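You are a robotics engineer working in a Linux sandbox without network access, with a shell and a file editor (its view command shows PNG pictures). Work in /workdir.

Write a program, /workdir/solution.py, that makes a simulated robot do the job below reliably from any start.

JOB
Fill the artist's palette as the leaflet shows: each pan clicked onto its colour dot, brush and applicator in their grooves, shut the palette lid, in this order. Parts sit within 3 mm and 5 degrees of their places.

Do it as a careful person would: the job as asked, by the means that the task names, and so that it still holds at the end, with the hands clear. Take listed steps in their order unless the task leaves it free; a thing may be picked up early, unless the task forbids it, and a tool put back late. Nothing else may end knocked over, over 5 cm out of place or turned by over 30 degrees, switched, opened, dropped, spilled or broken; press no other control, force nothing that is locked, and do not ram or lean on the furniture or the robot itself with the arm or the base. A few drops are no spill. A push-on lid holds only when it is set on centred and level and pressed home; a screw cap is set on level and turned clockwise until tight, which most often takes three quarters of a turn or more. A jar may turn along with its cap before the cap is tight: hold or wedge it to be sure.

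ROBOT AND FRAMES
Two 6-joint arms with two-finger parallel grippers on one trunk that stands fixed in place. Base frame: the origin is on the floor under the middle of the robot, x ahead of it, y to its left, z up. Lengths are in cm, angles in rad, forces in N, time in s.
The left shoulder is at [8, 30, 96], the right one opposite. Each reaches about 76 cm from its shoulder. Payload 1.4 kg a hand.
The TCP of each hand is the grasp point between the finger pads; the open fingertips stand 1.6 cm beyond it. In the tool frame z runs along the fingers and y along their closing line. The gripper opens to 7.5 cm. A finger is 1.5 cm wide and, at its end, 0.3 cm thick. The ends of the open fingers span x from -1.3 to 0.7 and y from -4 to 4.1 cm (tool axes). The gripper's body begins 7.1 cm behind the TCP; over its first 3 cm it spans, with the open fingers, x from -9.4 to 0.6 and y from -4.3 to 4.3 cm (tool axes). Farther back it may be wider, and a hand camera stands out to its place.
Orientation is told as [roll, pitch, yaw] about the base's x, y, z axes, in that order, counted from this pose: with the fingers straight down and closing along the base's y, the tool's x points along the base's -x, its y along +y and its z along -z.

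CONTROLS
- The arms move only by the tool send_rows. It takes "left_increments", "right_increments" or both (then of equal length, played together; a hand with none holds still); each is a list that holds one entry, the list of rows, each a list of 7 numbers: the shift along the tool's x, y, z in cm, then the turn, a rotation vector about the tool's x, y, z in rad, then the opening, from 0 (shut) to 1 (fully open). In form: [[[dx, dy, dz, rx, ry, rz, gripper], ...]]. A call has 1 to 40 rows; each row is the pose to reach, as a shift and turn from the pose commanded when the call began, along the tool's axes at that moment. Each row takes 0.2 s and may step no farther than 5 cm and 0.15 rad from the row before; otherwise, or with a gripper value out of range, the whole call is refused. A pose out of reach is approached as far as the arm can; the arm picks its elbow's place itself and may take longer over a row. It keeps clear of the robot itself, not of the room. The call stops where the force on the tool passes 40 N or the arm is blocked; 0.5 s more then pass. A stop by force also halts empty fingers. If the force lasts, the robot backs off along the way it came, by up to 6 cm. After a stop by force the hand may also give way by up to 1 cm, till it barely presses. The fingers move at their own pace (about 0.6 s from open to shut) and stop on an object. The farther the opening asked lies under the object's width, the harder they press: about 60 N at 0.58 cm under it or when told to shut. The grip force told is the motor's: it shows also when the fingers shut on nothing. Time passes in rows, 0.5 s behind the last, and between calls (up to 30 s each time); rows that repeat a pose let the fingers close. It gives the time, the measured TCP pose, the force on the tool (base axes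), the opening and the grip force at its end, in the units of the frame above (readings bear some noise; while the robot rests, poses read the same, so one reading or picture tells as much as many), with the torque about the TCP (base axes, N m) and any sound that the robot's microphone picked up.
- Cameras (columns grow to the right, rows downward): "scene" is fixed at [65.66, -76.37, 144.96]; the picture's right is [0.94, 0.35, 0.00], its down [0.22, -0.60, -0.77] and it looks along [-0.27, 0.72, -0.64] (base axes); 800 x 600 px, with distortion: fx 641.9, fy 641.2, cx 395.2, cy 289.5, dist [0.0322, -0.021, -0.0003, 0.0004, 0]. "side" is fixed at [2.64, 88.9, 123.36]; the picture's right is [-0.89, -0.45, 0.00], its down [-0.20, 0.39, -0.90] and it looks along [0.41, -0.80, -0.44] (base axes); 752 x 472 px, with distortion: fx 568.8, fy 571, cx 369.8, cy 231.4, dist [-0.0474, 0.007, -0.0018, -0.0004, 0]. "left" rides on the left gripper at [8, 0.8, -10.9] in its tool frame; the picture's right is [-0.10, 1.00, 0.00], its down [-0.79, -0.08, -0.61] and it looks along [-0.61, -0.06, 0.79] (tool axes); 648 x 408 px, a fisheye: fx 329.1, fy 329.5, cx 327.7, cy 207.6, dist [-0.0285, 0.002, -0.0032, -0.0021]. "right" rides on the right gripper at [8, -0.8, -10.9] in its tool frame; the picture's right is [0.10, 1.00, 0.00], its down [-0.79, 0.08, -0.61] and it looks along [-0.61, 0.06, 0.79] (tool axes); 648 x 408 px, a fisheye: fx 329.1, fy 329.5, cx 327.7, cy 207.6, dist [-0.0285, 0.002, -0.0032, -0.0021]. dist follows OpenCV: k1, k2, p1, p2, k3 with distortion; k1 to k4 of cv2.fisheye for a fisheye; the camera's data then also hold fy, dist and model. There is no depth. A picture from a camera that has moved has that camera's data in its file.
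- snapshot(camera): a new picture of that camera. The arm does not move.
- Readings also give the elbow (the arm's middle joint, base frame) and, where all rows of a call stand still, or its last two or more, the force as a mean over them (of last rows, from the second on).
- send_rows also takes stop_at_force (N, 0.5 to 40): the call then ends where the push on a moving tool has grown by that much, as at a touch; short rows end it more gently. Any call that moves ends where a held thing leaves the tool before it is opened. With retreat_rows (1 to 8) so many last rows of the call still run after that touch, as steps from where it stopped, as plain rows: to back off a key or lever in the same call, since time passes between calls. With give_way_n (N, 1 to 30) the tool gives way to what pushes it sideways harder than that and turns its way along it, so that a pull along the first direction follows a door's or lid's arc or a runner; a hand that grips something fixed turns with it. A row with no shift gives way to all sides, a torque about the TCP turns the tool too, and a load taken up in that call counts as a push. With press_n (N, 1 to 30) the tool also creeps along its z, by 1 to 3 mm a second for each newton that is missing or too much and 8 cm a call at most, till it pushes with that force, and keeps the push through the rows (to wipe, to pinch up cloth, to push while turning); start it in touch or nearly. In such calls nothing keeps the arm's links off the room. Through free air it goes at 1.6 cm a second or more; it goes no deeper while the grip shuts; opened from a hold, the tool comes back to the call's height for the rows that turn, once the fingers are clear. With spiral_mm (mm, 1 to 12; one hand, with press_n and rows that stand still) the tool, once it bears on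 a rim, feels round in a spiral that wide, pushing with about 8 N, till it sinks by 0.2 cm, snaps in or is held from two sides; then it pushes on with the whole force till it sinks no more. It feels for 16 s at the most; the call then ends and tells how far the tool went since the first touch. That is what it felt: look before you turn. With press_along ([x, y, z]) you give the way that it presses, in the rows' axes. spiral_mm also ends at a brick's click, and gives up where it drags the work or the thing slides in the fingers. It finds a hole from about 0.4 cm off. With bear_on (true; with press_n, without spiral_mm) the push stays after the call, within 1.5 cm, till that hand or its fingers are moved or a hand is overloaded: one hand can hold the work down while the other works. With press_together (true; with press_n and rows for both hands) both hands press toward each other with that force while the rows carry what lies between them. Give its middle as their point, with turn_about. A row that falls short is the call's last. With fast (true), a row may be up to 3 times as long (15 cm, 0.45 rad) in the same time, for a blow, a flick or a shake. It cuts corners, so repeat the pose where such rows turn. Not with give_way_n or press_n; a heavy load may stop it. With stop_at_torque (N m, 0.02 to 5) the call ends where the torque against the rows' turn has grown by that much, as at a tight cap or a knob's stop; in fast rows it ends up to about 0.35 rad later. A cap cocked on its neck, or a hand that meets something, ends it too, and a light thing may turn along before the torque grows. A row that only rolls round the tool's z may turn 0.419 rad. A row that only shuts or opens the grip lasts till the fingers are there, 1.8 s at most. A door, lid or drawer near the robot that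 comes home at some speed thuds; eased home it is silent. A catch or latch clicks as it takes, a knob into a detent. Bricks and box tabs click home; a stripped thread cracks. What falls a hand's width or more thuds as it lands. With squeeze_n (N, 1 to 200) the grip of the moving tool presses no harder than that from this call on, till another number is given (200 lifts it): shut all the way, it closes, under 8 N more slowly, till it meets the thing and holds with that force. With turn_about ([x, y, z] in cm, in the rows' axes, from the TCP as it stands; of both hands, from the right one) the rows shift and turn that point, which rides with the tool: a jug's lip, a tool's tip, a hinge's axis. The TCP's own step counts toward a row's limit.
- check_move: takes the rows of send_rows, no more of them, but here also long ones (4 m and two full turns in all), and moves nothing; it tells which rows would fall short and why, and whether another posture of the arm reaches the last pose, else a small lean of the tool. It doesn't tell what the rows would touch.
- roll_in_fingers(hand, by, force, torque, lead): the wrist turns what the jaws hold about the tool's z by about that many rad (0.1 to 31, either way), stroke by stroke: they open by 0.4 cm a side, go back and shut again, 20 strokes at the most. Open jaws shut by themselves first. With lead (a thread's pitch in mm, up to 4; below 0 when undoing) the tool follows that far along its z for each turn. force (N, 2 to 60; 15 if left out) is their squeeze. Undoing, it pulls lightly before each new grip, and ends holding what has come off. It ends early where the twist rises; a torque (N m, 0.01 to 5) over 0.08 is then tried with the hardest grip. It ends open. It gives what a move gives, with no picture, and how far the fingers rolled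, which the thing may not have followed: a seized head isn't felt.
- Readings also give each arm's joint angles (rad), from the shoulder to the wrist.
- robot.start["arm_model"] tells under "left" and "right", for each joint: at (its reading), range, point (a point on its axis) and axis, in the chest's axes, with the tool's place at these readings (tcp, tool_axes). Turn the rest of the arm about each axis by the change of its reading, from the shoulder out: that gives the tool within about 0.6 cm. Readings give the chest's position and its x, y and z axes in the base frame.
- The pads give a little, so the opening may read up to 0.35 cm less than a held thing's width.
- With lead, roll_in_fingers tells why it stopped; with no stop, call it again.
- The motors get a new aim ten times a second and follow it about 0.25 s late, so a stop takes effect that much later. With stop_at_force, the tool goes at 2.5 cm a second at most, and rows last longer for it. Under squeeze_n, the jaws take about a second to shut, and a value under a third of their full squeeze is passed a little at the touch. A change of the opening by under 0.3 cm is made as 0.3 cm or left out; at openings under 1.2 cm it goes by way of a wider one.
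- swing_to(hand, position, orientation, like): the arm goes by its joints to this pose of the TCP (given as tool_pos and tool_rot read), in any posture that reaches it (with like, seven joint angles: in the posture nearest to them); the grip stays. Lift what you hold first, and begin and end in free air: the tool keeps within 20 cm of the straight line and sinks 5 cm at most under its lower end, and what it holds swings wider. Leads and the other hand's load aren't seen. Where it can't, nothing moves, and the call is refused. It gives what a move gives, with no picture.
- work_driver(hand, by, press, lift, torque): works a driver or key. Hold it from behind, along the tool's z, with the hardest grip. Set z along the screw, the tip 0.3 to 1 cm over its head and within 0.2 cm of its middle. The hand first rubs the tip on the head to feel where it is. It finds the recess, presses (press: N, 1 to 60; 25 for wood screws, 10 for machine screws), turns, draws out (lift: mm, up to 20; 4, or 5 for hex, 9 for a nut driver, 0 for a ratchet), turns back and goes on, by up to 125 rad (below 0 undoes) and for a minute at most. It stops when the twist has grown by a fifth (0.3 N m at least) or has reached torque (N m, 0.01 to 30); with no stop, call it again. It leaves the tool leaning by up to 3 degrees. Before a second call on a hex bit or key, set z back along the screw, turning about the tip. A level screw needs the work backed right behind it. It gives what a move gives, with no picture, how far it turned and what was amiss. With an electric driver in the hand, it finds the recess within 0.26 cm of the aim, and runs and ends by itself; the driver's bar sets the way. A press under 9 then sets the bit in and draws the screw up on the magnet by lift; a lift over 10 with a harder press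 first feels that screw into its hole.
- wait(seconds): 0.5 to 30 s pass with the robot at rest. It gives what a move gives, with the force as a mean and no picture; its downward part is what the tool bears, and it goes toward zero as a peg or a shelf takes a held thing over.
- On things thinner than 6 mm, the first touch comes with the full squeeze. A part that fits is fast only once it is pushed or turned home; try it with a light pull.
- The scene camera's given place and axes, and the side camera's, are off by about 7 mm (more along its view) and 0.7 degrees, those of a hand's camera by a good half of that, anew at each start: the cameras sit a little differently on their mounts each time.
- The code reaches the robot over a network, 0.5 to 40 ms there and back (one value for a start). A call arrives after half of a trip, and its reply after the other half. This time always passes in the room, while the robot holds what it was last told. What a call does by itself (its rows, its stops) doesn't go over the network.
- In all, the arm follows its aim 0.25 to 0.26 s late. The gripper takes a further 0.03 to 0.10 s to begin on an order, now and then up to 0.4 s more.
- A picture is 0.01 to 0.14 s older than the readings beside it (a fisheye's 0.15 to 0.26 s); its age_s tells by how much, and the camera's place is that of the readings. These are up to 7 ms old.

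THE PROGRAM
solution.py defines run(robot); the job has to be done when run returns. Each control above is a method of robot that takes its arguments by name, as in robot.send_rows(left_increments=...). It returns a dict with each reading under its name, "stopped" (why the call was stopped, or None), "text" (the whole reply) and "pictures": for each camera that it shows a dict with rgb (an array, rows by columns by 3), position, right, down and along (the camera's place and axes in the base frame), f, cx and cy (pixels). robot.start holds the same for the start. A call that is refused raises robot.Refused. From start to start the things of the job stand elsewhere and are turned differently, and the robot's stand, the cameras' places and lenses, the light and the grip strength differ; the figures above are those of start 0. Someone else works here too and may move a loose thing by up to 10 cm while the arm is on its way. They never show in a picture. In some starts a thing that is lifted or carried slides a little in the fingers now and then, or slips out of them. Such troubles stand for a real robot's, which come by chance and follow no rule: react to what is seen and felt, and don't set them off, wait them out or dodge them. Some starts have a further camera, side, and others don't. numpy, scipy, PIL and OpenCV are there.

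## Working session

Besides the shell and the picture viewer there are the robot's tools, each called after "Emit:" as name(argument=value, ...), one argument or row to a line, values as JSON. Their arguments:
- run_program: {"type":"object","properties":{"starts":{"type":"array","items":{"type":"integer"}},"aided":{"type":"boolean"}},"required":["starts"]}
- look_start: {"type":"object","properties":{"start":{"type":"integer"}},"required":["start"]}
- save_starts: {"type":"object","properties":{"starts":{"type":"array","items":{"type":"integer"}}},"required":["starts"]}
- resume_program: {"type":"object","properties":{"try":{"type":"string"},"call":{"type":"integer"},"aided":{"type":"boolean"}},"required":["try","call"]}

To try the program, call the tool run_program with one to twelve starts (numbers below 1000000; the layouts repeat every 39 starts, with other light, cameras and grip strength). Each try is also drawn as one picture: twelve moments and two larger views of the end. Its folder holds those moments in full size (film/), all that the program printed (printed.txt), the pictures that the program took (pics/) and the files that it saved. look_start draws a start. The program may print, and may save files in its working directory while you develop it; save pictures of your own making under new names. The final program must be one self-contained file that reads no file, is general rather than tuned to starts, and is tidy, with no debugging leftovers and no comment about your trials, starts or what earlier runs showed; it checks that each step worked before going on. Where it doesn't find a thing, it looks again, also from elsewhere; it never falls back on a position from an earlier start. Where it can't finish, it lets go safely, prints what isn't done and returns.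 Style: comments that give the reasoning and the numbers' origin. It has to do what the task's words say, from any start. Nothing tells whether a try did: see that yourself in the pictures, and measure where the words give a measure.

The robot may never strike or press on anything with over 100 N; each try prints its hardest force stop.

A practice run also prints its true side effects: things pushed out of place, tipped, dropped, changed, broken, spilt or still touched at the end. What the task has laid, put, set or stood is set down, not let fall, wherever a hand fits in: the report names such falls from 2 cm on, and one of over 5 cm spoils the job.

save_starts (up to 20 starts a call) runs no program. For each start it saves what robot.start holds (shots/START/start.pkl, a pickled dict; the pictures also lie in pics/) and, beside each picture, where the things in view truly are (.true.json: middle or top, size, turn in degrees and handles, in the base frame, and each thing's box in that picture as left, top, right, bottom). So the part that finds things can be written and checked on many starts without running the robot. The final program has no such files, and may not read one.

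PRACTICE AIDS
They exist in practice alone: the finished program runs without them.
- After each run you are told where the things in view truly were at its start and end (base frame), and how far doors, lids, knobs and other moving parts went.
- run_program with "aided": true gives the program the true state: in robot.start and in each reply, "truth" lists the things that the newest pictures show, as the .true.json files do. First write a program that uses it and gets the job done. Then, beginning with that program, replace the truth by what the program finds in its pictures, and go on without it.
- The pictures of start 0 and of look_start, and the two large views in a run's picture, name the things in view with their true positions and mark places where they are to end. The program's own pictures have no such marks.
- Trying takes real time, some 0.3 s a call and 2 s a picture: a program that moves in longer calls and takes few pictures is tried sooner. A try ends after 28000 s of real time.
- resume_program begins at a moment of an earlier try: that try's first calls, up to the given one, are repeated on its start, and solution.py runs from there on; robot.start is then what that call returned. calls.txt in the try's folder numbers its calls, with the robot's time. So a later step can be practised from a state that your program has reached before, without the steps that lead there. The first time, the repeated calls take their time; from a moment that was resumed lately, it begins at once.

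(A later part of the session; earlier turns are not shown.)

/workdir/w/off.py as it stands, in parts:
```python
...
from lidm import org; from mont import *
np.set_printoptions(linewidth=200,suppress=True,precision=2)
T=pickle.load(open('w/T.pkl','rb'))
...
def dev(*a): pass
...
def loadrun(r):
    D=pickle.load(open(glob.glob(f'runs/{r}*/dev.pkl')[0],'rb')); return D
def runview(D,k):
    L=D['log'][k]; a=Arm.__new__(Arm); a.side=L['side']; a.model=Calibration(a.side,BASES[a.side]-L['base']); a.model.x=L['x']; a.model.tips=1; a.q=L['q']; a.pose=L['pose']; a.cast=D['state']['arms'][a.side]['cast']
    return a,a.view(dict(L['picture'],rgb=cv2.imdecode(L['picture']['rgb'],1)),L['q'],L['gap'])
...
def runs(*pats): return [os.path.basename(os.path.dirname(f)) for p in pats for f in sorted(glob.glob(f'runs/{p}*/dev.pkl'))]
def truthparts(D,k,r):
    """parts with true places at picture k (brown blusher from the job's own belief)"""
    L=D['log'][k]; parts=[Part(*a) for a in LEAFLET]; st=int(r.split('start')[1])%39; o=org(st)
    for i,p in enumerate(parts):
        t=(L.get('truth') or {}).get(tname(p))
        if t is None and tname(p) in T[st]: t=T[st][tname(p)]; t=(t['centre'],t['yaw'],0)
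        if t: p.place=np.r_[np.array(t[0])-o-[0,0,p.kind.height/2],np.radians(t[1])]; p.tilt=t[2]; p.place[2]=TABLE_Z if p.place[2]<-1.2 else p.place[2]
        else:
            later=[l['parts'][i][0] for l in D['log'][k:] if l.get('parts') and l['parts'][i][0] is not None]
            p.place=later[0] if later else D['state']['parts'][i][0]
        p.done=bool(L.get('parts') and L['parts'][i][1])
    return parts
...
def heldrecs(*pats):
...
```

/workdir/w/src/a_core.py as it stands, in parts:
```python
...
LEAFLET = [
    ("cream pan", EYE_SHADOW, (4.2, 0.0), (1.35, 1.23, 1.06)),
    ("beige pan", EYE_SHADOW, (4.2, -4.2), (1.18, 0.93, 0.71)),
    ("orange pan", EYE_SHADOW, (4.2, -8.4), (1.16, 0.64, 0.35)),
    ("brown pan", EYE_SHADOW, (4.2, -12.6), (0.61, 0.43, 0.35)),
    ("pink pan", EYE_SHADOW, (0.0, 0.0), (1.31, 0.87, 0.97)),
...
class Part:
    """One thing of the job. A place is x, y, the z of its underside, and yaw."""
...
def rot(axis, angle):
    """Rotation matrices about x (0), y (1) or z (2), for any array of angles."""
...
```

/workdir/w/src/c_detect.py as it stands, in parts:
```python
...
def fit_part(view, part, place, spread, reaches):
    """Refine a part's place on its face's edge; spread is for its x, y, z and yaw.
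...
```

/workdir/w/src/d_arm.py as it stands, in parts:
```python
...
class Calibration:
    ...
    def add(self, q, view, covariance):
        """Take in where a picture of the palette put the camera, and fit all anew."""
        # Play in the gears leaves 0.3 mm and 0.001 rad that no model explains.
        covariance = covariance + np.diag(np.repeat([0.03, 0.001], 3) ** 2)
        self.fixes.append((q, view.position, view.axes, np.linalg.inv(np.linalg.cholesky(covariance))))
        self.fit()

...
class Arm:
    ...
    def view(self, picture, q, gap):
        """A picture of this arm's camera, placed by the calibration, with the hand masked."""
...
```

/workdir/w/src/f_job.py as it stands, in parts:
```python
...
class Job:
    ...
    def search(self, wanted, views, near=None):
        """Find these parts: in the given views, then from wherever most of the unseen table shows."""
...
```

```bash
cd /workdir; for s in 40 46 114; do echo == $s; grep -A1 'SPIRAL\|SETBACK' runs/018_start$s/dev.txt | grep 'SPIRAL\|SETBACK' | cut -c1-330 | sed 's/the commanded pose is now.*//; s/SPIRAL //' | head -24; done
```

```text
== 40
  off [0.15 0.02] tilt 6 elbow 45 lowered 0.52 then [-0.14 -0.32 -0.39] left 0.13 t 19 gap 2.49 ["left joints allow a turn about the tool's z of: [1.571, -2.443]", 'the left tool went since the first touch: [-0.01, -0.03, -0.26]']
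  off [0.19 0.16] tilt 9 elbow 45 lowered 0.54 then [ 0.03  0.07 -0.13] left 0.40 t 19 gap 2.49 ["left joints allow a turn about the tool's z of: [1.92, -2.269]", 'the left tool went since the first touch: [0.06, 0.0, -0.03]']
  off [0.27 0.22] tilt -3 elbow 61 lowered 0.49 then [-0.08  0.1  -0.23] left 0.26 t 20 gap 2.46 ["left joints allow a turn about the tool's z of: [1.396, -0.349]", 'the left tool went since the first touch: [0.01, -0.05, -0.13]']
  off [-0.  0.] tilt -6 elbow 55 lowered 0.08 then [ 0.01 -0.06 -0.07] left 0.01 t 20 gap 2.46 ["left joints allow a turn about the tool's z of: [0.0, -0.698]", 'the left tool went since the first touch: [0.0, -0.04, 0.09]']
  off [ 0.12 -0.09] tilt 0 elbow 53 lowered 0.56 then [-0.09 -0.25 -0.1 ] left 0.47 t 19 gap 2.49 ["left joints allow a turn about the tool's z of: [2.094, -1.92]", 'the left tool went since the first touch: [0.01, -0.05, -0.02]']
  off [0.   0.25] tilt 0 elbow 45 lowered 0.41 then [ 0.05  0.03 -0.07] left 0.34 t 19 gap 2.49 ["left joints allow a turn about the tool's z of: [1.92, -2.094]", 'the left tool went since the first touch: [0.02, 0.0, -0.05]']
SETBACK red pan: the left arm did not get there: stopped in row 1 (left hand): the force on the tool passed its limit at 40 N (the readings are from after the stop); 
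  off [ 0.24 -0.26] tilt 3 elbow 52 lowered 0.57 then [-0.08 -0.24 -0.15] left 0.42 t 19 gap 2.46 ["left joints allow a turn about the tool's z of: [1.92, -2.094]", 'the left tool went since the first touch: [0.01, -0.03, -0.09]', 'stops so far: 1, the hardest at 40 N']
  off [0. 0.] tilt -15 elbow 36 lowered 0.53 then [-0.01  0.02 -0.3 ] left 0.23 t 20 gap 2.46 ["right joints allow a turn about the tool's z of: [0.0, -0.175]", 'the right tool went since the first touch: [0.06, -0.03, -0.12]', 'stops so far: 1, the hardest at 40 N']
  off [ 0.14 -0.04] tilt 9 elbow 29 lowered 0.65 then [ 0.02 -0.1  -0.37] left 0.28 t 19 gap 2.49 ["left hand out of reach, approached as far as the arm can: row 2 (row 2: the arm can't take that pose from this posture; short by 0.0 cm and 0.0 rad)", "left joints allow a turn about the tool's z of: [2.094, -1.92]", 'the l
  off [-0.06 -0.24] tilt 27 elbow 47 lowered 0.33 then [ 0.3   0.16 -0.42] left -0.09 t 20 gap 2.46 ["right joints allow a turn about the tool's z of: [1.92, -2.094]", 'the right tool went since the first touch: [0.02, 0.02, 0.0]', 'stops so far: 1, the hardest at 40 N']
  off [ 0.01 -0.35] tilt 0 elbow 63 lowered 0.52 then [-0.02 -0.12 -0.08] left 0.44 t 19 gap 2.46 ["left joints allow a turn about the tool's z of: [2.094, -2.094]", 'the left tool went since the first touch: [0.04, -0.01, -0.03]', 'stops so far: 1, the hardest at 40 N']
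  off [0. 0.] tilt 12 elbow 44 lowered 0.42 then [ 0.26 -0.17 -0.16] left 0.27 t 20 gap 2.49 ["right joints allow a turn about the tool's z of: [2.094, -2.094]", 'the right tool went since the first touch: [0.05, 0.02, -0.04]', 'stops so far: 1, the hardest at 40 N']
  off [0.03 0.15] tilt -12 elbow 45 lowered 0.39 then [ 0.08 -0.07 -0.16] left 0.23 t 19 gap 2.49 ["left joints allow a turn about the tool's z of: [0.873, -3.142]", 'the left tool went since the first touch: [-0.01, -0.02, 0.04]', 'stops so far: 1, the hardest at 40 N']
  off [-0.25 -0.  ] tilt -3 elbow 62 lowered 0.12 then [ 0.16 -0.04 -0.12] left -0.00 t 19 gap 2.61 ["right joints allow a turn about the tool's z of: [0.0, -1.222]", 'the right tool went since the first touch: [0.07, 0.04, 0.0]', 'stops so far: 1, the hardest at 40 N']
SETBACK pink blusher: the right arm did not get there: stopped in row 1 (right hand): the arm was blocked (hand on something outside); 
  off [ 0.31 -0.16] tilt 15 elbow 62 lowered 0.38 then [ 0.24 -0.22 -0.15] left 0.23 t 19 gap 4.73 ["right joints allow a turn about the tool's z of: [1.571, -2.618]", 'the right tool went since the first touch: [0.03, 0.03, -0.06]', 'stops so far: 2, the hardest at 40 N']
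  off [0. 0.] tilt 6 elbow 36 lowered 0.39 then [-0.02  0.03 -0.43] left -0.04 t 20 gap 4.7 ["right joints allow a turn about the tool's z of: [1.396, -2.618]", 'the right tool went since the first touch: [0.06, -0.03, -0.29]', 'stops so far: 2, the hardest at 40 N']
  off [0.14 0.06] tilt 0 elbow 61 lowered 0.08 then [ 0.16 -0.2  -0.08] left -0.00 t 19 gap 2.64 ["right joints allow a turn about the tool's z of: [2.967, -1.047]", 'the right tool went since the first touch: [0.01, -0.03, 0.02]', 'stops so far: 2, the hardest at 40 N']
  off [-0.04 -0.25] tilt 0 elbow 106 lowered 0.32 then [ 0.15  0.07 -0.19] left 0.13 t 19 gap 1.13 ["left joints allow a turn about the tool's z of: [4.189, 0.0]", 'the left tool went since the first touch: [0.03, -0.07, 0.05]', 'stops so far: 2, the hardest at 40 N']
  off [ 0.29 -0.2 ] tilt 0 elbow 54 lowered 0.46 then [ 0.11 -0.02 -0.17] left 0.29 t 20 gap 1.01 ["left joints allow a turn about the tool's z of: [1.222, -2.793]", 'the left tool went since the first touch: [0.11, 0.0, -0.05]', 'stops so far: 2, the hardest at 40 N']
== 46
  off [-0.08  0.13] tilt 0 elbow 54 lowered 0.35 then [-0.05 -0.27 -0.3 ] left 0.05 t 20 gap 2.46 ["left joints allow a turn about the tool's z of: [0.698, -0.175]", 'the left tool went since the first touch: [0.03, -0.02, 0.09]']
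  off [-0.11 -0.22] tilt 33 elbow 103 lowered 0.43 then [ 0.47 -0.57 -0.56] left -0.13 t 20 gap 2.45 ["left joints allow a turn about the tool's z of: [2.094, -1.92]", 'the left tool went since the first touch: [0.04, -0.02, -0.35]']
SETBACK beige pan: the left arm did not get there: stopped in row 9 (left hand): the arm was blocked (hand on something outside); 
  off [-0.33 -0.13] tilt -3 elbow 51 lowered 0.42 then [-0.02 -0.01 -0.23] left 0.19 t 19 gap 2.46 ["left joints allow a turn about the tool's z of: [0.0, -0.698]", 'the left tool went since the first touch: [0.08, 0.02, 0.02]', 'stops so far: 1']
  off [-0.  0.] tilt -12 elbow 39 lowered 0.33 then [-0.29 -0.35 -0.97] left -0.64 t 20 gap 2.45 ["left joints allow a turn about the tool's z of: [0.349, -0.175]", 'the left tool went since the first touch: [0.01, -0.03, -0.03]', 'stops so far: 1']
SETBACK orange pan: the left arm did not get there: stopped in row 11 (left hand): the arm was blocked (hand on something outside); 
  off [ 0.07 -0.13] tilt -12 elbow 40 lowered -0.01 then [ 0.13  0.4  -0.54] left -0.56 t 20 gap 2.48 ["left joints allow a turn about the tool's z of: [0.349, -0.175]", 'the left tool went since the first touch: [0.21, 0.19, -0.2]', 'stops so far: 2']
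  off [0.12 0.22] tilt 30 elbow 70 lowered 0.71 then [ 0.92  0.34 -0.49] left 0.21 t 20 gap 2.47 ["right joints allow a turn about the tool's z of: [2.094, -2.094]", 'the right tool went since the first touch: [0.16, 0.11, -0.33]', 'stops so far: 2']
SETBACK brown pan: it lies 0.6 cm off its well
SETBACK brown pan: the right arm did not get there: row 1 (row 1: joint 3 at its end (1 is at the shoulder); short by 1.8 cm and 0.035 rad)
  off [-0.14  0.32] tilt 24 elbow 76 lowered 0.52 then [ 0.08 -0.14 -0.22] left 0.30 t 20 gap 2.45 ["left joints allow a turn about the tool's z of: [2.269, -1.92]", 'the left tool went since the first touch: [0.05, -0.02, -0.07]', 'stops so far: 2']
  off [-0. -0.] tilt 3 elbow 43 lowered 0.17 then [-0.03 -0.07 -0.33] left -0.16 t 19 gap 2.47 ["left joints allow a turn about the tool's z of: [2.094, -2.094]", 'the left tool went since the first touch: [0.03, -0.01, 0.0]', 'stops so far: 2']
  off [0.01 0.15] tilt 6 elbow 46 lowered 0.35 then [-0.12 -0.46 -0.35] left -0.00 t 20 gap 2.48 ["left joints allow a turn about the tool's z of: [1.92, -2.269]", 'the left tool went since the first touch: [0.01, -0.05, -0.1]', 'stops so far: 2']
  off [-0.1  -0.23] tilt 27 elbow 42 lowered 0.15 then [ 0.25  0.   -0.58] left -0.42 t 20 gap 2.46 ["right joints allow a turn about the tool's z of: [2.094, -1.92]", 'the right tool went since the first touch: [0.03, 0.03, -0.01]', 'stops so far: 2']
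  off [-0.34  0.1 ] tilt 0 elbow 49 lowered 0.08 then [-0.04 -0.38 -0.46] left -0.38 t 20 gap 2.48 ["left joints allow a turn about the tool's z of: [0.524, 0.0]", 'the left tool went since the first touch: [0.02, -0.03, 0.05]', 'stops so far: 2']
  off [0. 0.] tilt 0 elbow 59 lowered 0.07 then [ 0.06  0.02 -0.22] left -0.15 t 19 gap 2.47 ["left joints allow a turn about the tool's z of: [2.094, -2.094]", 'the left tool went since the first touch: [0.02, 0.0, 0.0]', 'stops so far: 2']
  off [-0.01  0.15] tilt -15 elbow 52 lowered 0.33 then [-0.01 -0.34 -0.57] left -0.23 t 20 gap 2.47 ["left joints allow a turn about the tool's z of: [3.142, -1.047]", 'the left tool went since the first touch: [-0.01, -0.03, -0.02]', 'stops so far: 2']
  off [0.04 0.25] tilt 21 elbow 67 lowered 0.39 then [ 0.24  0.04 -0.18] left 0.21 t 19 gap 2.45 ["right joints allow a turn about the tool's z of: [2.094, -1.92]", 'the right tool went since the first touch: [0.08, 0.04, -0.13]', 'stops so far: 2']
  off [-0.19 -0.3 ] tilt 0 elbow 47 lowered 0.28 then [-0.02 -0.17 -0.17] left 0.11 t 19 gap 2.48 ["left joints allow a turn about the tool's z of: [0.698, -0.698]", 'the left tool went since the first touch: [0.02, -0.02, 0.03]', 'stops so far: 2']
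SETBACK blue pan: the left arm did not get there: stopped in row 11 (left hand): the arm was blocked (hand on something outside); 
  off [ 0. -0.] tilt 3 elbow 48 lowered 0.53 then [-0.18 -0.25 -0.46] left 0.07 t 20 gap 2.47 ["left joints allow a turn about the tool's z of: [3.142, -1.047]", 'the left tool went since the first touch: [-0.01, -0.04, 0.04]', 'stops so far: 3']
  off [-0.14 -0.04] tilt 27 elbow 46 lowered 0.22 then [ 0.59 -0.07 -0.45] left -0.23 t 19 gap 4.7 ["right joints allow a turn about the tool's z of: [1.571, -2.618]", 'the right tool went since the first touch: [0.45, 0.2, -0.35]', 'stops so far: 3']
  off [ 0.15 -0.2 ] tilt 0 elbow 57 lowered 0.55 then [ 0.18 -0.16 -0.2 ] left 0.35 t 19 gap 2.62 ["right joints allow a turn about the tool's z of: [0.0, -0.873]", 'the right tool went since the first touch: [0.03, 0.03, -0.07]', 'stops so far: 3']
SETBACK orange blusher: the right arm did not get there: stopped in row 11 (right hand): the arm was blocked (hand on something outside); 
== 114
  off [0.12 0.09] tilt -12 elbow 40 lowered -0.03 then [ 0.02 -0.41 -0.24] left -0.27 t 20 gap 2.48 ["left joints allow a turn about the tool's z of: [0.349, -0.175]", 'the left tool went since the first touch: [-0.01, -0.05, 0.01]']
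  off [-0.25  0.04] tilt 42 elbow 65 lowered 0.39 then [ 0.26 -0.24 -0.42] left -0.03 t 19 gap 2.44 ["right joints allow a turn about the tool's z of: [1.92, -2.094]", 'the right tool went since the first touch: [0.06, 0.01, -0.34]']
SETBACK beige pan: the right arm did not get there: stopped in row 7 (right hand): the arm was blocked (hand on something outside); 
SETBACK beige pan: the fingers are 0.1 cm apart, not 2.6
SETBACK beige pan: the fingers are 0.0 cm apart, not 2.6
SETBACK beige pan: the fingers are 0.0 cm apart, not 2.6
  off [0.31 0.17] tilt 24 elbow 69 lowered 0.38 then [ 0.29 -0.15 -0.31] left 0.07 t 20 gap 2.45 ["left joints allow a turn about the tool's z of: [1.396, -2.793]", 'the left tool went since the first touch: [0.03, -0.06, -0.16]', 'stops so far: 1']
SETBACK beige pan: it lies 0.5 cm off its well
SETBACK beige pan: the fingers are 0.1 cm apart, not 2.6
  off [-0.  0.] tilt 27 elbow 60 lowered 0.11 then [ 0.1  -0.07 -0.21] left -0.10 t 20 gap 2.46 ["left joints allow a turn about the tool's z of: [1.745, -2.269]", 'the left tool went since the first touch: [0.05, -0.03, -0.04]', 'stops so far: 1']
  off [-0.11  0.1 ] tilt 27 elbow 36 lowered 0.53 then [ 0.39 -0.04 -0.43] left 0.10 t 19 gap 2.45 ["right joints allow a turn about the tool's z of: [2.094, -2.094]", 'the right tool went since the first touch: [0.28, -0.02, -0.34]', 'stops so far: 1']
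SETBACK brown pan: it lies 1.0 cm off its well
  off [0.06 0.24] tilt 27 elbow 70 lowered 0.53 then [ 0.33 -0.08 -0.1 ] left 0.43 t 19 gap 2.48 ["right joints allow a turn about the tool's z of: [2.094, -1.92]", 'the right tool went since the first touch: [0.18, 0.1, -0.11]', 'stops so far: 1']
SETBACK brown pan: the right arm did not get there: stopped in row 9 (right hand): the arm was blocked (hand on something outside); 
SETBACK brown pan: it is nowhere to be seen
SETBACK brown pan: it is nowhere to be seen
SETBACK brown pan: the left arm did not get there: row 6 (row 6: joint 4 at its end (1 is at the shoulder); short by 0.3 cm and 0.017 rad)
SETBACK brown pan: it is nowhere to be seen
  off [-0.02 -0.35] tilt 9 elbow 49 lowered 0.26 then [ 0.01 -0.25 -0.26] left 0.00 t 20 gap 2.48 ["left joints allow a turn about the tool's z of: [1.92, -2.269]", 'the left tool went since the first touch: [0.08, -0.02, -0.12]', 'stops so far: 2']
  off [ 0. -0.] tilt 18 elbow 63 lowered 0.55 then [ 0.09 -0.01 -0.18] left 0.37 t 19 gap 2.48 ["left joints allow a turn about the tool's z of: [1.92, -2.094]", 'the left tool went since the first touch: [0.06, -0.02, -0.01]', 'stops so far: 2']
  off [ 0.13 -0.08] tilt -6 elbow 52 lowered 0.26 then [ 0.12 -0.01 -0.12] left 0.14 t 20 gap 2.48 ["left joints allow a turn about the tool's z of: [0.0, -0.698]", 'the left tool went since the first touch: [0.05, -0.02, 0.09]', 'stops so far: 2']
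SETBACK purple pan: the left arm did not get there: stopped in row 11 (left hand): the arm was blocked (hand on something outside); 
  off [ 0.14 -0.2 ] tilt -6 elbow 58 lowered 0.72 then [-0.02 -0.29 -0.22] left 0.50 t 19 gap 2.48 ["left joints allow a turn about the tool's z of: [0.873, 0.0]", 'the left tool went since the first touch: [0.02, -0.08, -0.02]', 'stops so far: 3']
SETBACK purple pan: it lies 0.4 cm off its well
```

View /workdir/runs/018_start114/film.png

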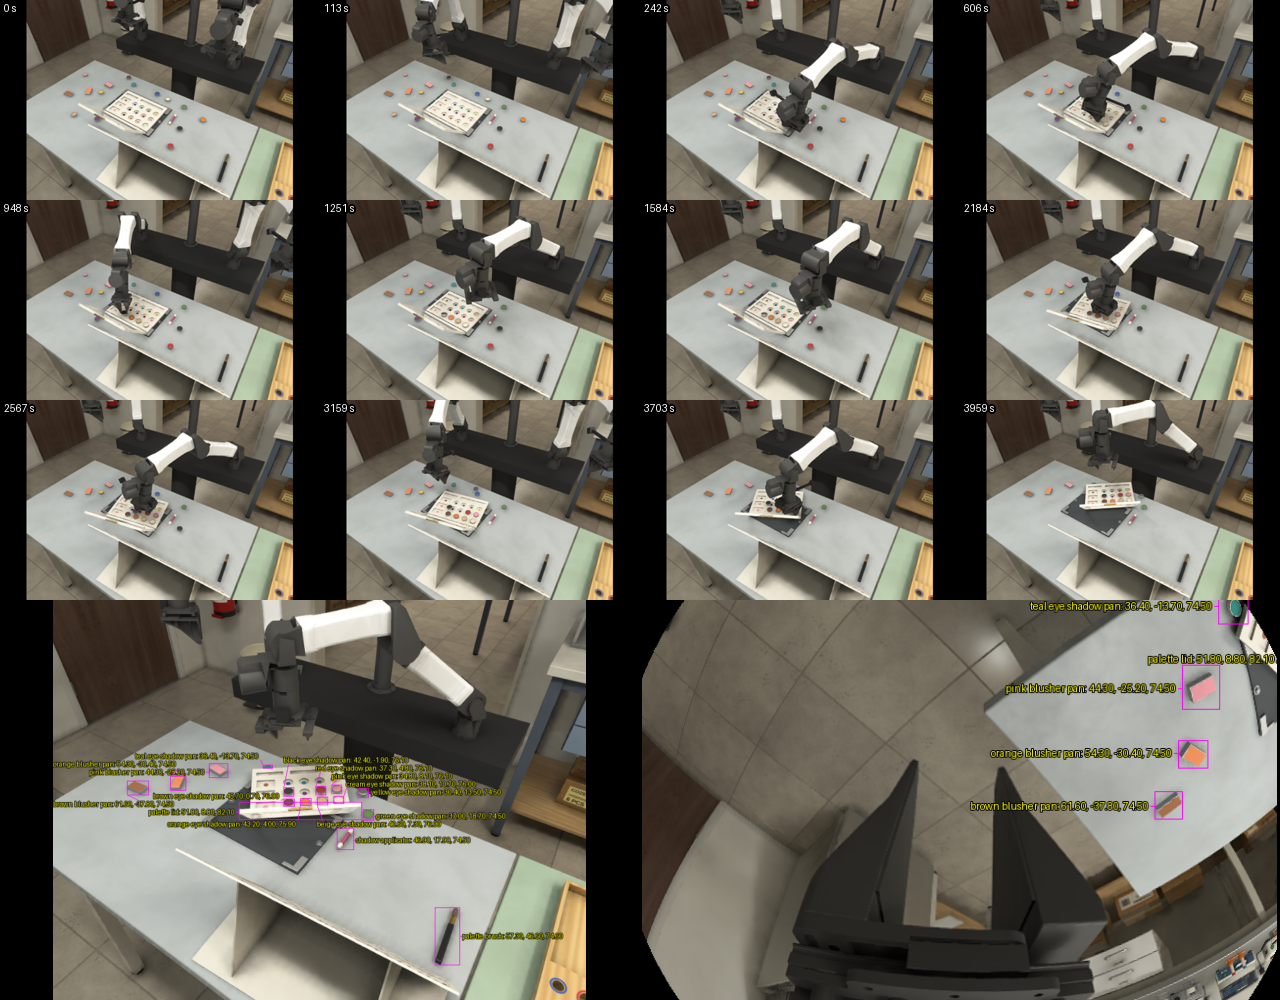

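```bash
cd /workdir && grep -v 'settle err\|parts\|^left_\|^right_\|search:' runs/018_start114/dev.txt | sed 's/\["[lr].*//; s/the commanded pose.*//' | awk '/^purple pan: .* to home/{f=1} f' | grep -v 'align\|picture\|resync\|palette share 0.[6-9]' | cut -c1-150 | head -60; grep -c snap runs/018_start114/dev.txt
```

```text
purple pan: left [-19. -15.] tilt -6 skew 0.00 to home t=1895
~  spot moved [ 0.31  0.39 -0.    0.  ] [vs truth [-0.04  0.04  0.05] tilt 0]
~  gripped gap 2.48 miss [-0.13 -0.   -0.36]
~  palette share 0.24 0.78
~  palette share 0.29 0.78
  SPIRAL off [ 0.13 -0.08] tilt -6 elbow 52 lowered 0.26 then [ 0.12 -0.01 -0.12] left 0.14 t 20 gap 2.48 
     truth [vs truth [-0.55 -0.45 -0.85] tilt 4]
~  palette share 0.15 0.76
~  released after 2: err [-0.01 -0.01  0.   -0.  ] share 0.97 [vs truth [-0.46 -0.56 -0.35] tilt 1]
~  push 16 heard  proud 0.14 after 0.69
  push 23 heard  proud -0.24 after 0.68
STOP clock: 2081.1
SETBACK purple pan: the left arm did not get there: stopped in row 11 (left hand): the arm was blocked (hand on something outside); 
purple pan: left [ 0. -9.] tilt 18 skew 0.00 to [-18.86 -15.25] t=2093
  spot moved [0.55 0.53 0.   0.  ] [vs truth [ 0.1  -0.12 -0.15] tilt 1]
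~  gripped gap 2.45 miss [ 0.06 -0.    0.16]
HEARD pop t=2114.8
purple pan: left [-19. -15.] tilt -6 skew 0.00 to home t=2123
~  spot moved [-0.25  0.29 -0.    0.  ] [vs truth [-0.1   0.04  0.05] tilt 0]
~  gripped gap 2.48 miss [ 0.01 -0.   -0.15]
  palette share 0.07 0.07
  palette share 0.07 0.07
  SPIRAL off [ 0.14 -0.2 ] tilt -6 elbow 58 lowered 0.72 then [-0.02 -0.29 -0.22] left 0.50 t 19 gap 2.48 
     truth [vs truth [-0.25  0.35 -0.85] tilt 3]
  palette share 0.08 0.07
  released after 8: err [ 0.39  0.06  0.   -0.  ] share 0.30 [vs truth [ 0.24  0.51 -0.65] tilt 3]
SETBACK purple pan: it lies 0.4 cm off its well
purple pan: left [ 1. -9.] tilt 18 skew 0.00 to [-19.07 -15.28] t=2189
  spot moved [ 0.21 -1.01  0.    0.  ] [vs truth [ 0.44 -0.5  -0.55] tilt 3]
purple pan: left [ 1. -9.] tilt 21 skew 0.00 to [-18.76 -15.14] t=2198
  spot moved [ 0.38  0.43 -0.    0.  ] [vs truth [ 0.82 -0.08 -0.55] tilt 3]
~  gripped gap 2.42 miss [0.09 0.   0.25]
purple pan: left [-19. -15.] tilt -6 skew 0.00 to home t=2234
  spot moved [-0.48  0.55 -0.    0.  ] [vs truth [-0.03 -0.    0.05] tilt 0]
~  gripped gap 2.48 miss [-0.13 -0.   -0.36]
  palette share 0.10 0.10
  SPIRAL off [ 0.33 -0.11] tilt -6 elbow 53 lowered 0.74 then [-0.08 -0.41 -0.15] left 0.59 t 20 gap 2.48 
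     truth [vs truth [-0.55  0.05 -0.85] tilt 2]
  palette share 0.10 0.10
  released after 14: err [ 0.03 -0.01  0.    0.  ] share 0.03 [vs truth [-0.62  0.14 -0.65] tilt 3]
  push 16 heard  proud 0.58 after 1.03
STOP clock: 2299.7
SETBACK purple pan: the left arm did not get there: stopped in row 9 (left hand): the arm was blocked (hand on something outside); 
purple pan: left [ 0. -8.] tilt 18 skew 0.00 to [-19.   -15.29] t=2311
  spot moved [1.2 0.3 0.  0. ] [vs truth [ 0.67 -0.05 -0.55] tilt 3]
purple pan: left [ 1. -8.] tilt 21 skew 0.00 to [-18.73 -15.07] t=2319
~  spot moved [-0.25 -0.03 -0.    0.  ] [vs truth [ 0.42 -0.08 -0.55] tilt 3]
~  gripped gap 2.45 miss [0.01 0.   0.4 ]
purple pan: left [-19. -15.] tilt -9 skew 0.00 to home t=2355
  spot moved [-0.57  0.47 -0.    0.  ] [vs truth [-0.02 -0.18  0.05] tilt 0]
~  gripped gap 2.45 miss [-0.02 -0.   -0.1 ]
  palette share 0.08 0.10
  palette share 0.05 0.11
  palette share 0.09 0.10
  SPIRAL off [ 0. -0.] tilt -9 elbow 59 lowered 0.66 then [ 0.04 -0.23 -0.12] left 0.54 t 19 gap 2.45 
     truth [vs truth [-0.25  0.15 -0.85] tilt 4]
  palette share 0.07 0.08
  released after 22: err [ 0.16  0.31  0.   -0.  ] share 0.30 [vs truth [ 0.01  0.56 -0.65] tilt 3]
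SETBACK purple pan: it lies 0.3 cm off its well
purple pan: left [ 0. -8.] tilt 18 skew 0.00 to [-19.   -15.29] t=2442
4
```

```bash
cd /workdir && for s in 40 46; do grep 'SPIRAL\|     truth\|push \|resync' runs/018_start$s/dev.txt | sed 's/\["[lr].*//; s/SPIRAL //; s/ t [0-9]* gap.*//; s/lowered.*left/left/' | awk '/off \[.*tilt/{printf "\n%s",$0;next} /resync/{next} {sub(/^~? */,""); sub(/truth \[vs truth/,"T"); sub(/heard /,""); sub(/ after.*/,""); printf " | %s",$0}' | cut -c1-190; done; grep resync runs/018_start40/dev.txt | head -5
```

```text
  off [0.15 0.02] tilt 6 elbow 45 left 0.13 | T [-0.15 -0.05 -0.15] tilt 1] | push 16 snap proud -0.08
  off [0.19 0.16] tilt 9 elbow 45 left 0.40 | T [-0.15 -0.05 -0.45] tilt 2] | push 16  proud 0.16 | push 23 snap proud -0.01
  off [0.27 0.22] tilt -3 elbow 61 left 0.26 | T [-0.55 -0.15 -0.45] tilt 9] | push 16 snap proud -0.18
  off [-0.  0.] tilt -6 elbow 55 left 0.01 | T [-0.15 -0.15 -0.25] tilt 5] | push 16 snap proud -0.18
  off [ 0.12 -0.09] tilt 0 elbow 53 left 0.47 | T [-0.15  0.15 -0.55] tilt 2] | push 16 snap proud 0.05
  off [0.   0.25] tilt 0 elbow 45 left 0.34 | T [-0.05 -0.35 -0.45] tilt 2]
  off [ 0.24 -0.26] tilt 3 elbow 52 left 0.42 | T [-0.35  0.05 -0.45] tilt 5] | push 16 snap proud -0.08
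  off [0. 0.] tilt -15 elbow 36 left 0.23 | T [-0.15 -0.15 -0.25] tilt 1] | push 16 snap proud -0.24
  off [ 0.14 -0.04] tilt 9 elbow 29 left 0.28 | T [-0.25 -0.05 -0.35] tilt 12] | push 16 snap proud -0.13
  off [-0.06 -0.24] tilt 27 elbow 47 left -0.09 | T [-0.15 -0.25 -0.25] tilt 1] | push 16 snap proud -0.22
  off [ 0.01 -0.35] tilt 0 elbow 63 left 0.44 | T [-0.15  0.15 -0.45] tilt 2] | push 16 snap proud 0.02
  off [0. 0.] tilt 12 elbow 44 left 0.27 | T [-0.45 -0.25 -0.45] tilt 4] | push 16 snap proud -0.09
  off [0.03 0.15] tilt -12 elbow 45 left 0.23 | T [-0.25 -0.15 -0.35] tilt 2] | push 16 snap proud -0.03
  off [-0.25 -0.  ] tilt -3 elbow 62 left -0.00 | T [ 0.05 -0.35 -0.55] a1.0 tilt 2] | push 16  proud -0.19 | push 23  proud -1.59
  off [ 0.31 -0.16] tilt 15 elbow 62 left 0.23 | T [-0.25  0.05 -0.55] a-1.0 tilt 3] | push 16 snap proud -0.17
  off [0. 0.] tilt 6 elbow 36 left -0.04 | T [-0.15 -0.05 -0.15] a-1.0 tilt 1] | push 16 snap proud -0.10
  off [0.14 0.06] tilt 0 elbow 61 left -0.00 | truth  | push 16 snap proud -0.10
  off [-0.04 -0.25] tilt 0 elbow 106 left 0.13 | T [-0.04  0.15 -0.3 ] a1.0 tilt 3] | push 8  proud 0.07
  off [ 0.29 -0.2 ] tilt 0 elbow 54 left 0.29 | T [-0.54  0.05 -0.53] a0.0 tilt 3] | push 8  proud 0.17

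  off [-0.08  0.13] tilt 0 elbow 54 left 0.05 | T [-0.15 -0.05 -0.25] tilt 3] | push 16 snap proud -0.45
  off [-0.11 -0.22] tilt 33 elbow 103 left -0.13 | T [-1.15  0.55 -0.55] tilt 3] | push 16  proud -1.45
  off [-0.33 -0.13] tilt -3 elbow 51 left 0.19 | T [ 0.15  0.15 -0.55] tilt 2] | push 16 snap proud -0.50
  off [-0.  0.] tilt -12 elbow 39 left -0.64 | T [-0.15  0.15 -0.15] tilt 1] | push 16  proud -0.65 | push 23  proud -1.08
  off [ 0.07 -0.13] tilt -12 elbow 40 left -0.56 | T [-0.15  0.05 -0.35] tilt 8] | push 16 snap proud -0.45
  off [0.12 0.22] tilt 30 elbow 70 left 0.21 | T [-1.55 -1.05 -0.45] tilt 0]
  off [-0.14  0.32] tilt 24 elbow 76 left 0.30 | T [-0.45 -0.15 -0.65] tilt 12] | push 16 snap proud -0.26
  off [-0. -0.] tilt 3 elbow 43 left -0.16 | T [-0.05 -0.15 -0.25] tilt 0] | push 16 snap proud -0.22
  off [0.01 0.15] tilt 6 elbow 46 left -0.00 | T [-0.05 -0.15 -0.35] tilt 2] | push 16 snap proud -0.25
  off [-0.1  -0.23] tilt 27 elbow 42 left -0.42 | T [-0.25 -0.15 -0.15] tilt 0] | push 16 snap proud -0.38
  off [-0.34  0.1 ] tilt 0 elbow 49 left -0.38 | T [-0.15 -0.05 -0.25] tilt 3] | push 16 snap proud -0.38
  off [0. 0.] tilt 0 elbow 59 left -0.15 | T [-0.15 -0.05 -0.15] tilt 1] | push 16 snap proud -0.33
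  off [-0.01  0.15] tilt -15 elbow 52 left -0.23 | T [-0.15 -0.05 -0.15] tilt 2] | push 16 snap proud -0.54
  off [0.04 0.25] tilt 21 elbow 67 left 0.21 | T [-0.25 -0.55 -0.55] tilt 4] | push 16 snap proud -0.23
  off [-0.19 -0.3 ] tilt 0 elbow 47 left 0.11 | T [ 0.35  0.45 -0.55] tilt 2] | push 16  proud 0.15 | push 23  proud -0.17
  off [ 0. -0.] tilt 3 elbow 48 left 0.07 | T [-0.05  0.05 -0.15] tilt 2] | push 16 snap proud -0.39
  off [-0.14 -0.04] tilt 27 elbow 46 left -0.23 | T [-0.15 -0.15 -0.15] a0.0 tilt 0] | push 16 snap proud -0.41
  off [ 0.15 -0.2 ] tilt 0 elbow 57 left 0.35 | T [-0.45  0.25 -0.55] a-1.0 tilt 2] | push 16  proud -0.00 | push 23  proud -0.34
  off [ 0.35 -0.03] tilt -6 elbow 53 left 0.07 | T [-0.55 -0.25 -0.45] a0.0 tilt 3] | push 16  proud 0.02 | push 23  proud -0.31
  off [ 0. -0.] tilt -6 elbow 56 left 0.30 | T [-0.15 -0.15 -0.05] a0.0 tilt 2] | push 16 snap proud -0.28
  off [-0.07  0.13] tilt -9 elbow 78 left -0.25 | truth  | push 16  proud -0.20 | push 23  proud -0.51
  off [ 0.23 -0.09] tilt 6 elbow 51 left -0.20 | truth  | push 16  proud 0.04 | push 23  proud -0.15
  off [ 0.05 -0.35] tilt 21 elbow 85 left 0.23 | truth 
  off [ 0. -0.] tilt 9 elbow 59 left -0.09 | truth  | push 16 snap proud -0.09
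  off [0.11 0.1 ] tilt 0 elbow 81 left -0.05 | T [-0.04 -0.05 -0.2 ] a0.0 tilt 1] | push 8  proud -0.17
  off [0.25 0.05] tilt 6 elbow 60 left 0.18 | T [-0.34  0.05 -0.53] a0.0 tilt 5] | push 8  proud 0.03
     resync moved [-0.29  0.35  1.8   0.  ] off [-0.24  0.27 -1.12 -0.  ] t 0.8
     resync moved [-0.29 -0.38  1.63 -0.  ] off [-0.55  0.28 -1.3  -0.  ] t 0.8
     resync moved [-0.38 -0.18  0.98 -0.01] off [-0.66  0.2  -2.08  0.  ] t 0.7
     resync moved [-0.16  0.51  1.24  0.01] off [-0.39  0.42 -1.77 -0.  ] t 0.8
     resync moved [-0.39  0.16  1.82 -0.  ] off [-0.3   0.22 -0.93  0.  ] t 0.8
```

```bash
cd /workdir && cat > w/q16.py <<'E'
from off import *
D=loadrun('018_start114'); last=None
for k,L in enumerate(D['log']):
    t=L['truth'].get('cream eye shadow pan')
    if L['parts'] and L['parts'][0][1] and t and t!=last: print(k,round(L['t']),t,end='; '); last=t
    if k>170: break
print()
rows=[]
for r in runs('01[3-8]'):
    D=loadrun(r); H=D['held']
    for a,h in zip(H,H[1:]):
        if h['name']==a['name'] and h['k']==a['k']+1:
            p=[Part(*e) for e in LEAFLET if e[0]==h['name']][0]; L=D['log'][h['k']]
            e=(p.home+[0,0,.8,0]-h['seen'])[:3]; hd=L['q'][0]
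            rows.append([np.degrees(L['q'][2]),np.degrees(L['pose'][4]),*(e@rot(2,hd))])
R=np.array(rows)
for lo,hi in ((20,38),(38,43),(43,48),(48,55),(55,65),(65,80),(80,180)):
    m=(R[:,0]>=lo)&(R[:,0]<hi); print(lo,hi,m.sum(),'rms radial/lateral/z',np.sqrt((R[m,2:]**2).mean(0)).round(3),'med',np.median(abs(R[m,2:]),0).round(3))
E
sed -i 's/precision=2/precision=3/' w/off.py; python w/q16.py; grep -n 'HEARD' runs/018_start*/dev.txt | head -20
```

```text
30 371 ([57.5, 9.7, 75.5], -34.0, 0); 33 427 ([57.6, 9.9, 75.5], -34.0, 0); 34 430 ([57.4, 9.7, 75.5], -34.0, 0); 35 455 ([57.4, 9.9, 75.5], -34.0, 0); 38 547 ([57.4, 9.8, 75.5], -34.0, 0); 39 579 ([57.5, 9.9, 76.0], -34.0, 1); 42 641 ([57.5, 9.9, 75.9], -34.0, 1); 43 644 ([57.2, 10.1, 76.0], -33.0, 1); 46 688 ([56.9, 10.2, 76.0], -33.0, 1); 50 760 ([57.1, 10.1, 76.0], -33.0, 1); 51 763 ([57.3, 10.1, 76.0], -34.0, 1); 56 852 ([57.6, 10.2, 76.0], -34.0, 1); 57 856 ([57.8, 10.4, 76.0], -35.0, 1); 59 892 ([57.8, 10.5, 76.0], -35.0, 1); 63 967 ([57.9, 10.5, 76.0], -35.0, 1); 64 971 ([58.0, 10.2, 76.0], -36.0, 1); 65 1001 ([58.0, 10.3, 76.0], -36.0, 1); 136 1802 ([58.0, 10.2, 76.0], -36.0, 1); 140 1873 ([58.1, 10.2, 76.0], -36.0, 1); 150 2064 ([58.2, 10.2, 76.0], -36.0, 1); 153 2127 ([53.5, 12.1, 75.6], -24.0, 3); 154 2146 ([53.5, 12.1, 75.7], -24.0, 3); 155 2162 ([53.5, 12.1, 75.6], -24.0, 3); 156 2184 ([53.6, 12.0, 75.7], -23.0, 2); 157 2187 ([53.8, 11.9, 75.6], -23.0, 3); 160 2240 ([53.9, 11.7, 75.6], -23.0, 3); 162 2286 ([54.0, 11.7, 75.7], -23.0, 3); 163 2289 ([54.2, 11.6, 75.6], -23.0, 3); 166 2363 ([54.3, 11.6, 75.6], -23.0, 3); 169 2414 ([54.3, 11.6, 75.7], -23.0, 2); 170 2436 ([54.4, 11.6, 75.7], -23.0, 2); 171 2439 ([54.4, 11.6, 75.6], -23.0, 3); 
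20 38 78 rms radial/lateral/z [0.364 0.063 0.206] med [0.093 0.039 0.15 ]
38 43 98 rms radial/lateral/z [0.124 0.062 0.206] med [0.068 0.039 0.106]
43 48 57 rms radial/lateral/z [0.089 0.06  0.142] med [0.073 0.048 0.06 ]
48 55 16 rms radial/lateral/z [0.061 0.04  0.134] med [0.032 0.033 0.096]
55 65 22 rms radial/lateral/z [0.069 0.039 0.155] med [0.033 0.029 0.063]
65 80 32 rms radial/lateral/z [0.066 0.072 0.088] med [0.04  0.026 0.048]
80 180 56 rms radial/lateral/z [0.081 0.09  0.085] med [0.037 0.046 0.044]
runs/018_start114/dev.txt:216:HEARD pop t=568.2
runs/018_start114/dev.txt:756:HEARD pop t=2114.8
runs/018_start40/dev.txt:766:HEARD thud t=1981.8
runs/018_start46/dev.txt:1161:HEARD thud t=2872.8
```

```bash
cd /workdir && cat runs/01[0-8]*/dev.txt | grep -o 'push [0-9]* heard [a-z]*' | sort | uniq -c; grep -B3 'push 3[06] heard snap\|push 2[3-9] heard snap' runs/01[3-8]*/dev.txt | grep 'push\|released' | cut -c1-170 | head -30; grep -n 'def fit_edges' -A42 w/src/b_vision.py | head -60
```

```text
     59 push 16 heard 
    119 push 16 heard snap
     30 push 23 heard 
      3 push 23 heard snap
     10 push 30 heard 
      1 push 30 heard snap
     14 push 8 heard 
runs/014_start13/dev.txt-~  released after 10: err [-0.    0.01  0.    0.  ] share 0.90 [vs truth [ 0.05 -0.14 -0.05] tilt 0]
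runs/014_start13/dev.txt-~  push 16 heard  at [-0.03  0.19  1.37] moved [-0.01  0.03  0.04]
runs/014_start13/dev.txt:  push 23 heard snap at [-0.03  0.19  1.37] moved [-0.1  -0.12 -0.06]
runs/014_start25/dev.txt-~  push 16 heard  at [-0.12 -0.16  1.2 ] moved [-0.    0.05  0.05]
runs/014_start25/dev.txt-  push 23 heard  at [-0.12 -0.16  1.2 ] moved [-0.02 -0.03 -0.05]
runs/014_start25/dev.txt:  push 30 heard snap at [-0.12 -0.16  1.2 ] moved [ 0.06 -0.04 -0.07]
runs/018_start114/dev.txt-  released after 2: err [ 0.09 -0.07  0.   -0.  ] share 0.21 [vs truth [-0.46 -0.52 -0.75] tilt 10]
runs/018_start114/dev.txt-  push 16 heard  proud 0.23 after 0.69
runs/018_start114/dev.txt:  push 23 heard snap proud -0.11 after 0.64
runs/018_start40/dev.txt-  released after 2: err [0. 0. 0. 0.] share 0.00 [vs truth [-0.15 -0.05 -0.05] tilt 0]
runs/018_start40/dev.txt-  push 16 heard  proud 0.16 after 0.40
runs/018_start40/dev.txt:  push 23 heard snap proud -0.01 after 0.43
105:def fit_edges(view, predict, edges_of, spread, reaches):
106-    """Move a model onto the picture's edges, by robust Gauss-Newton steps.
107-
108-    predict(x) gives the view and the points for parameters x, edges_of(x) the
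109-    normals and contrasts, spread the parameters' prior standard deviations.
110-    Gives x, the picture's information matrix and gradient, and which edges fit.
111-    """
112-    x = np.zeros(len(spread))
113-    for reach in reaches:
114-        now, points = predict(x)
115-        across, edges, found = find_edges(now, points, *edges_of(x), reach)
116-
117-        def misses(trial):
118-            seen_from, moved_points = predict(trial)
119-            return np.sum(across * (edges - seen_from.project(moved_points)), 1)
120-
121-        slope = np.stack([(misses(x) - misses(x + 1e-4 * e)) / 1e-4 for e in np.eye(len(x))], 1)
122-        for scale in (0.8, 0.4, 0.25, 0.25):
123-            miss = misses(x)
124-            # Neighbouring edge points err together, so each counts as good to 0.6 px only.
125-            weight = found / (1 + (miss / (scale * reach)) ** 2) ** 2 / 0.6 ** 2
126-            information, gradient = slope.T @ (weight[:, None] * slope), slope.T @ (weight * miss)
127-            step = np.linalg.solve(information + np.diag(spread ** -2.0), gradient - x / spread ** 2)
128-            x = x + step
129-    return x, information, gradient - information @ step, found & (np.abs(misses(x)) < 0.9)
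130-
131-
132-BRIGHTER = unit(np.ones(3))
133-WHITE = np.array([1.41, 1.36, 1.29])    # the palette's colour over the table's
134-
135-
136-def face_contrast(part):
137-    """The colour change from a part's face to its grey rim, or to the table.
138-
139-    Rims may be lit or shaded, so it is the loss of hue that marks the edge;
140-    only black things are told by brightness.
141-    """
142-    hue = part.colour - part.colour.mean()
143-    return BRIGHTER if np.linalg.norm(hue) < 0.08 else -unit(hue)
144-
145-
146-def face_outline(part, place, eye):
147-    """The edge of a part's coloured face as a camera at eye sees it, in the part's axes."""
```

```bash
cd /workdir && cat > w/q17.py <<'E'
import re,glob,numpy as np
np.set_printoptions(precision=2,suppress=True,linewidth=200)
R=[]
for f in sorted(glob.glob('runs/01[5-8]*/dev.txt')):
    r=[];cur=None
    for l in open(f):
        m=re.match(r'(\w+ ?\w*): (left|right) \[(.*?)\] tilt (-?\d+)',l)
        if m: cur=(m[1],float(m[4]))
        m=re.search(r'gripped gap ([\d.]+) miss \[(.*?)\]',l)
        if m and float(m[1])>.5: r.append([cur[1],*map(float,m[2].split())])
    if r: r=np.array(r); R+=list(r); print(f[5:18],len(r),'mean',r[:,1:].mean(0),'sd',r[:,1:].std(0))
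R=np.array(R); print(np.percentile(R[:,3],[2,10,25,50,75,90,98]))
for lo,hi in((-30,-5),(-5,5),(5,20),(20,33),(33,60)):
    m=(R[:,0]>=lo)&(R[:,0]<hi); print(lo,hi,m.sum(),R[m,1:].mean(0),R[m,1:].std(0))
E
python w/q17.py; cat w/q13.py
```

```text
017_start114/ 31 mean [-0.03  0.   -0.11] sd [0.09 0.   0.13]
017_start80/d 20 mean [-0.09  0.   -0.18] sd [0.08 0.   0.12]
017_start88/d 25 mean [-0.06  0.   -0.18] sd [0.08 0.   0.1 ]
018_start114/ 39 mean [ 0.01  0.   -0.06] sd [0.1 0.  0.2]
018_start40/d 23 mean [-0.06  0.   -0.18] sd [0.09 0.   0.1 ]
018_start46/d 38 mean [-0.04  0.   -0.16] sd [0.07 0.   0.1 ]
[-0.42 -0.31 -0.21 -0.14 -0.08  0.04  0.23]
-30 -5 26 [-0.04  0.   -0.14] [0.09 0.   0.11]
-5 5 66 [-0.06  0.   -0.14] [0.08 0.   0.13]
5 20 30 [-0.05  0.   -0.16] [0.09 0.   0.12]
20 33 42 [-0.    0.   -0.07] [0.1  0.   0.17]
33 60 12 [-0.02  0.   -0.22] [0.09 0.   0.17]
from off import *
R=[]
for r,D,h,L,parts,p,t in heldrecs('014','017'):
    yaw=L['pose'][3]; f=lambda v:(v[:3]-t[:3])@rot(2,yaw)
    R.append((np.degrees(L['pose'][4]),p.kind.pan,*f(h['seen']),*f(h['expected']),*f(h['place']),h['truth']['tilt']))
R=np.array(R); print(h['truth'])
for a,b in ((-30,-5),(-5,5),(5,13),(13,20),(20,26),(26,32),(32,50)):
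    m=(R[:,0]>a)&(R[:,0]<=b)&(R[:,1]>0)
    if m.any(): print(a,b,m.sum(),'seen',R[m,2:5].mean(0),R[m,2:5].std(0),'| expected',R[m,5:8].mean(0),R[m,5:8].std(0),'| place',R[m,8:11].mean(0),R[m,8:11].std(0),'tilt',R[m,11].mean().round(1),R[m,11].max())
```

```bash
cd /workdir && cat > w/q18.py <<'E'
from off import *
from multiprocessing import Pool
def one(r):
    out=[]; seen=set()
    for r,D,h,L,parts,p,t in heldrecs(r):
        if not p.kind.pan or p.name=='brown blusher' or (p.name in seen and D['held'][[x['k'] for x in D['held']].index(h['k'])-1]['k']==h['k']-1): continue
        seen.add(p.name)
        if np.linalg.norm(h['seen'][:3]-t[:3])>1: continue
        arm,v=runview(D,h['k']); v=arm.view(v.picture|{'rgb':cv2.imdecode(L['picture']['rgb'],1)},L['q'],L['gap']+.9)
        f=lambda x:((x+h['seen']-h['place'])[:3]-t[:3])@rot(2,L['pose'][3]); row=[np.degrees(L['pose'][4]),*f(h['expected'])]
        for sz in (.001,.06,.15):
            pl,sh=fit_part(v,p,h['expected'],(.3,.3,sz,.01),(10,6,3,2,2)); row+=[*f(pl),sh]
        out.append(row)
    return out
R=np.array(sum(Pool(2).map(one,[r for r in runs('014','017','018') if r!='018_start114']),[]))
for a,b in ((-30,-5),(-5,5),(5,20),(20,30),(30,50)):
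    m=(R[:,0]>a)&(R[:,0]<=b); g=m&(R[:,11]>=.3)
    print(a,b,m.sum(),g.sum(),'exp',R[m,1:4].mean(0).round(2),R[m,1:4].std(0).round(2),*[f'| {R[g,i:i+3].mean(0).round(2)} {R[g,i:i+3].std(0).round(2)}' for i in (4,8,12)])
E
python w/q18.py
```

```text
-30 -5 29 26 exp [-0.05  0.    0.05] [0.1  0.1  0.08] | [-0.01  0.    0.05] [0.1  0.1  0.08] | [-0.01  0.01  0.04] [0.1  0.09 0.08] | [0.01 0.01 0.  ] [0.1  0.09 0.08]
-5 5 87 85 exp [-0.02  0.01  0.05] [0.09 0.11 0.07] | [0.   0.02 0.05] [0.08 0.11 0.07] | [0.01 0.02 0.02] [0.08 0.1  0.07] | [ 0.03  0.02 -0.01] [0.1  0.1  0.11]
5 20 19 18 exp [-0.06  0.01  0.04] [0.11 0.1  0.06] | [-0.02  0.02  0.04] [0.1  0.1  0.06] | [-0.    0.02  0.02] [0.09 0.1  0.08] | [ 0.03  0.02 -0.02] [0.11 0.1  0.12]
20 30 18 15 exp [-0.06  0.    0.07] [0.13 0.07 0.06] | [-0.04  0.01  0.07] [0.16 0.06 0.07] | [-0.02  0.02  0.05] [0.16 0.07 0.08] | [0.04 0.02 0.01] [0.18 0.06 0.09]
30 50 3 3 exp [-0.13 -0.03  0.11] [0.08 0.08 0.02] | [-0.28 -0.04  0.11] [0.11 0.07 0.02] | [-0.2  -0.03  0.09] [0.11 0.08 0.02] | [-0.09 -0.04  0.03] [0.05 0.1  0.02]
```

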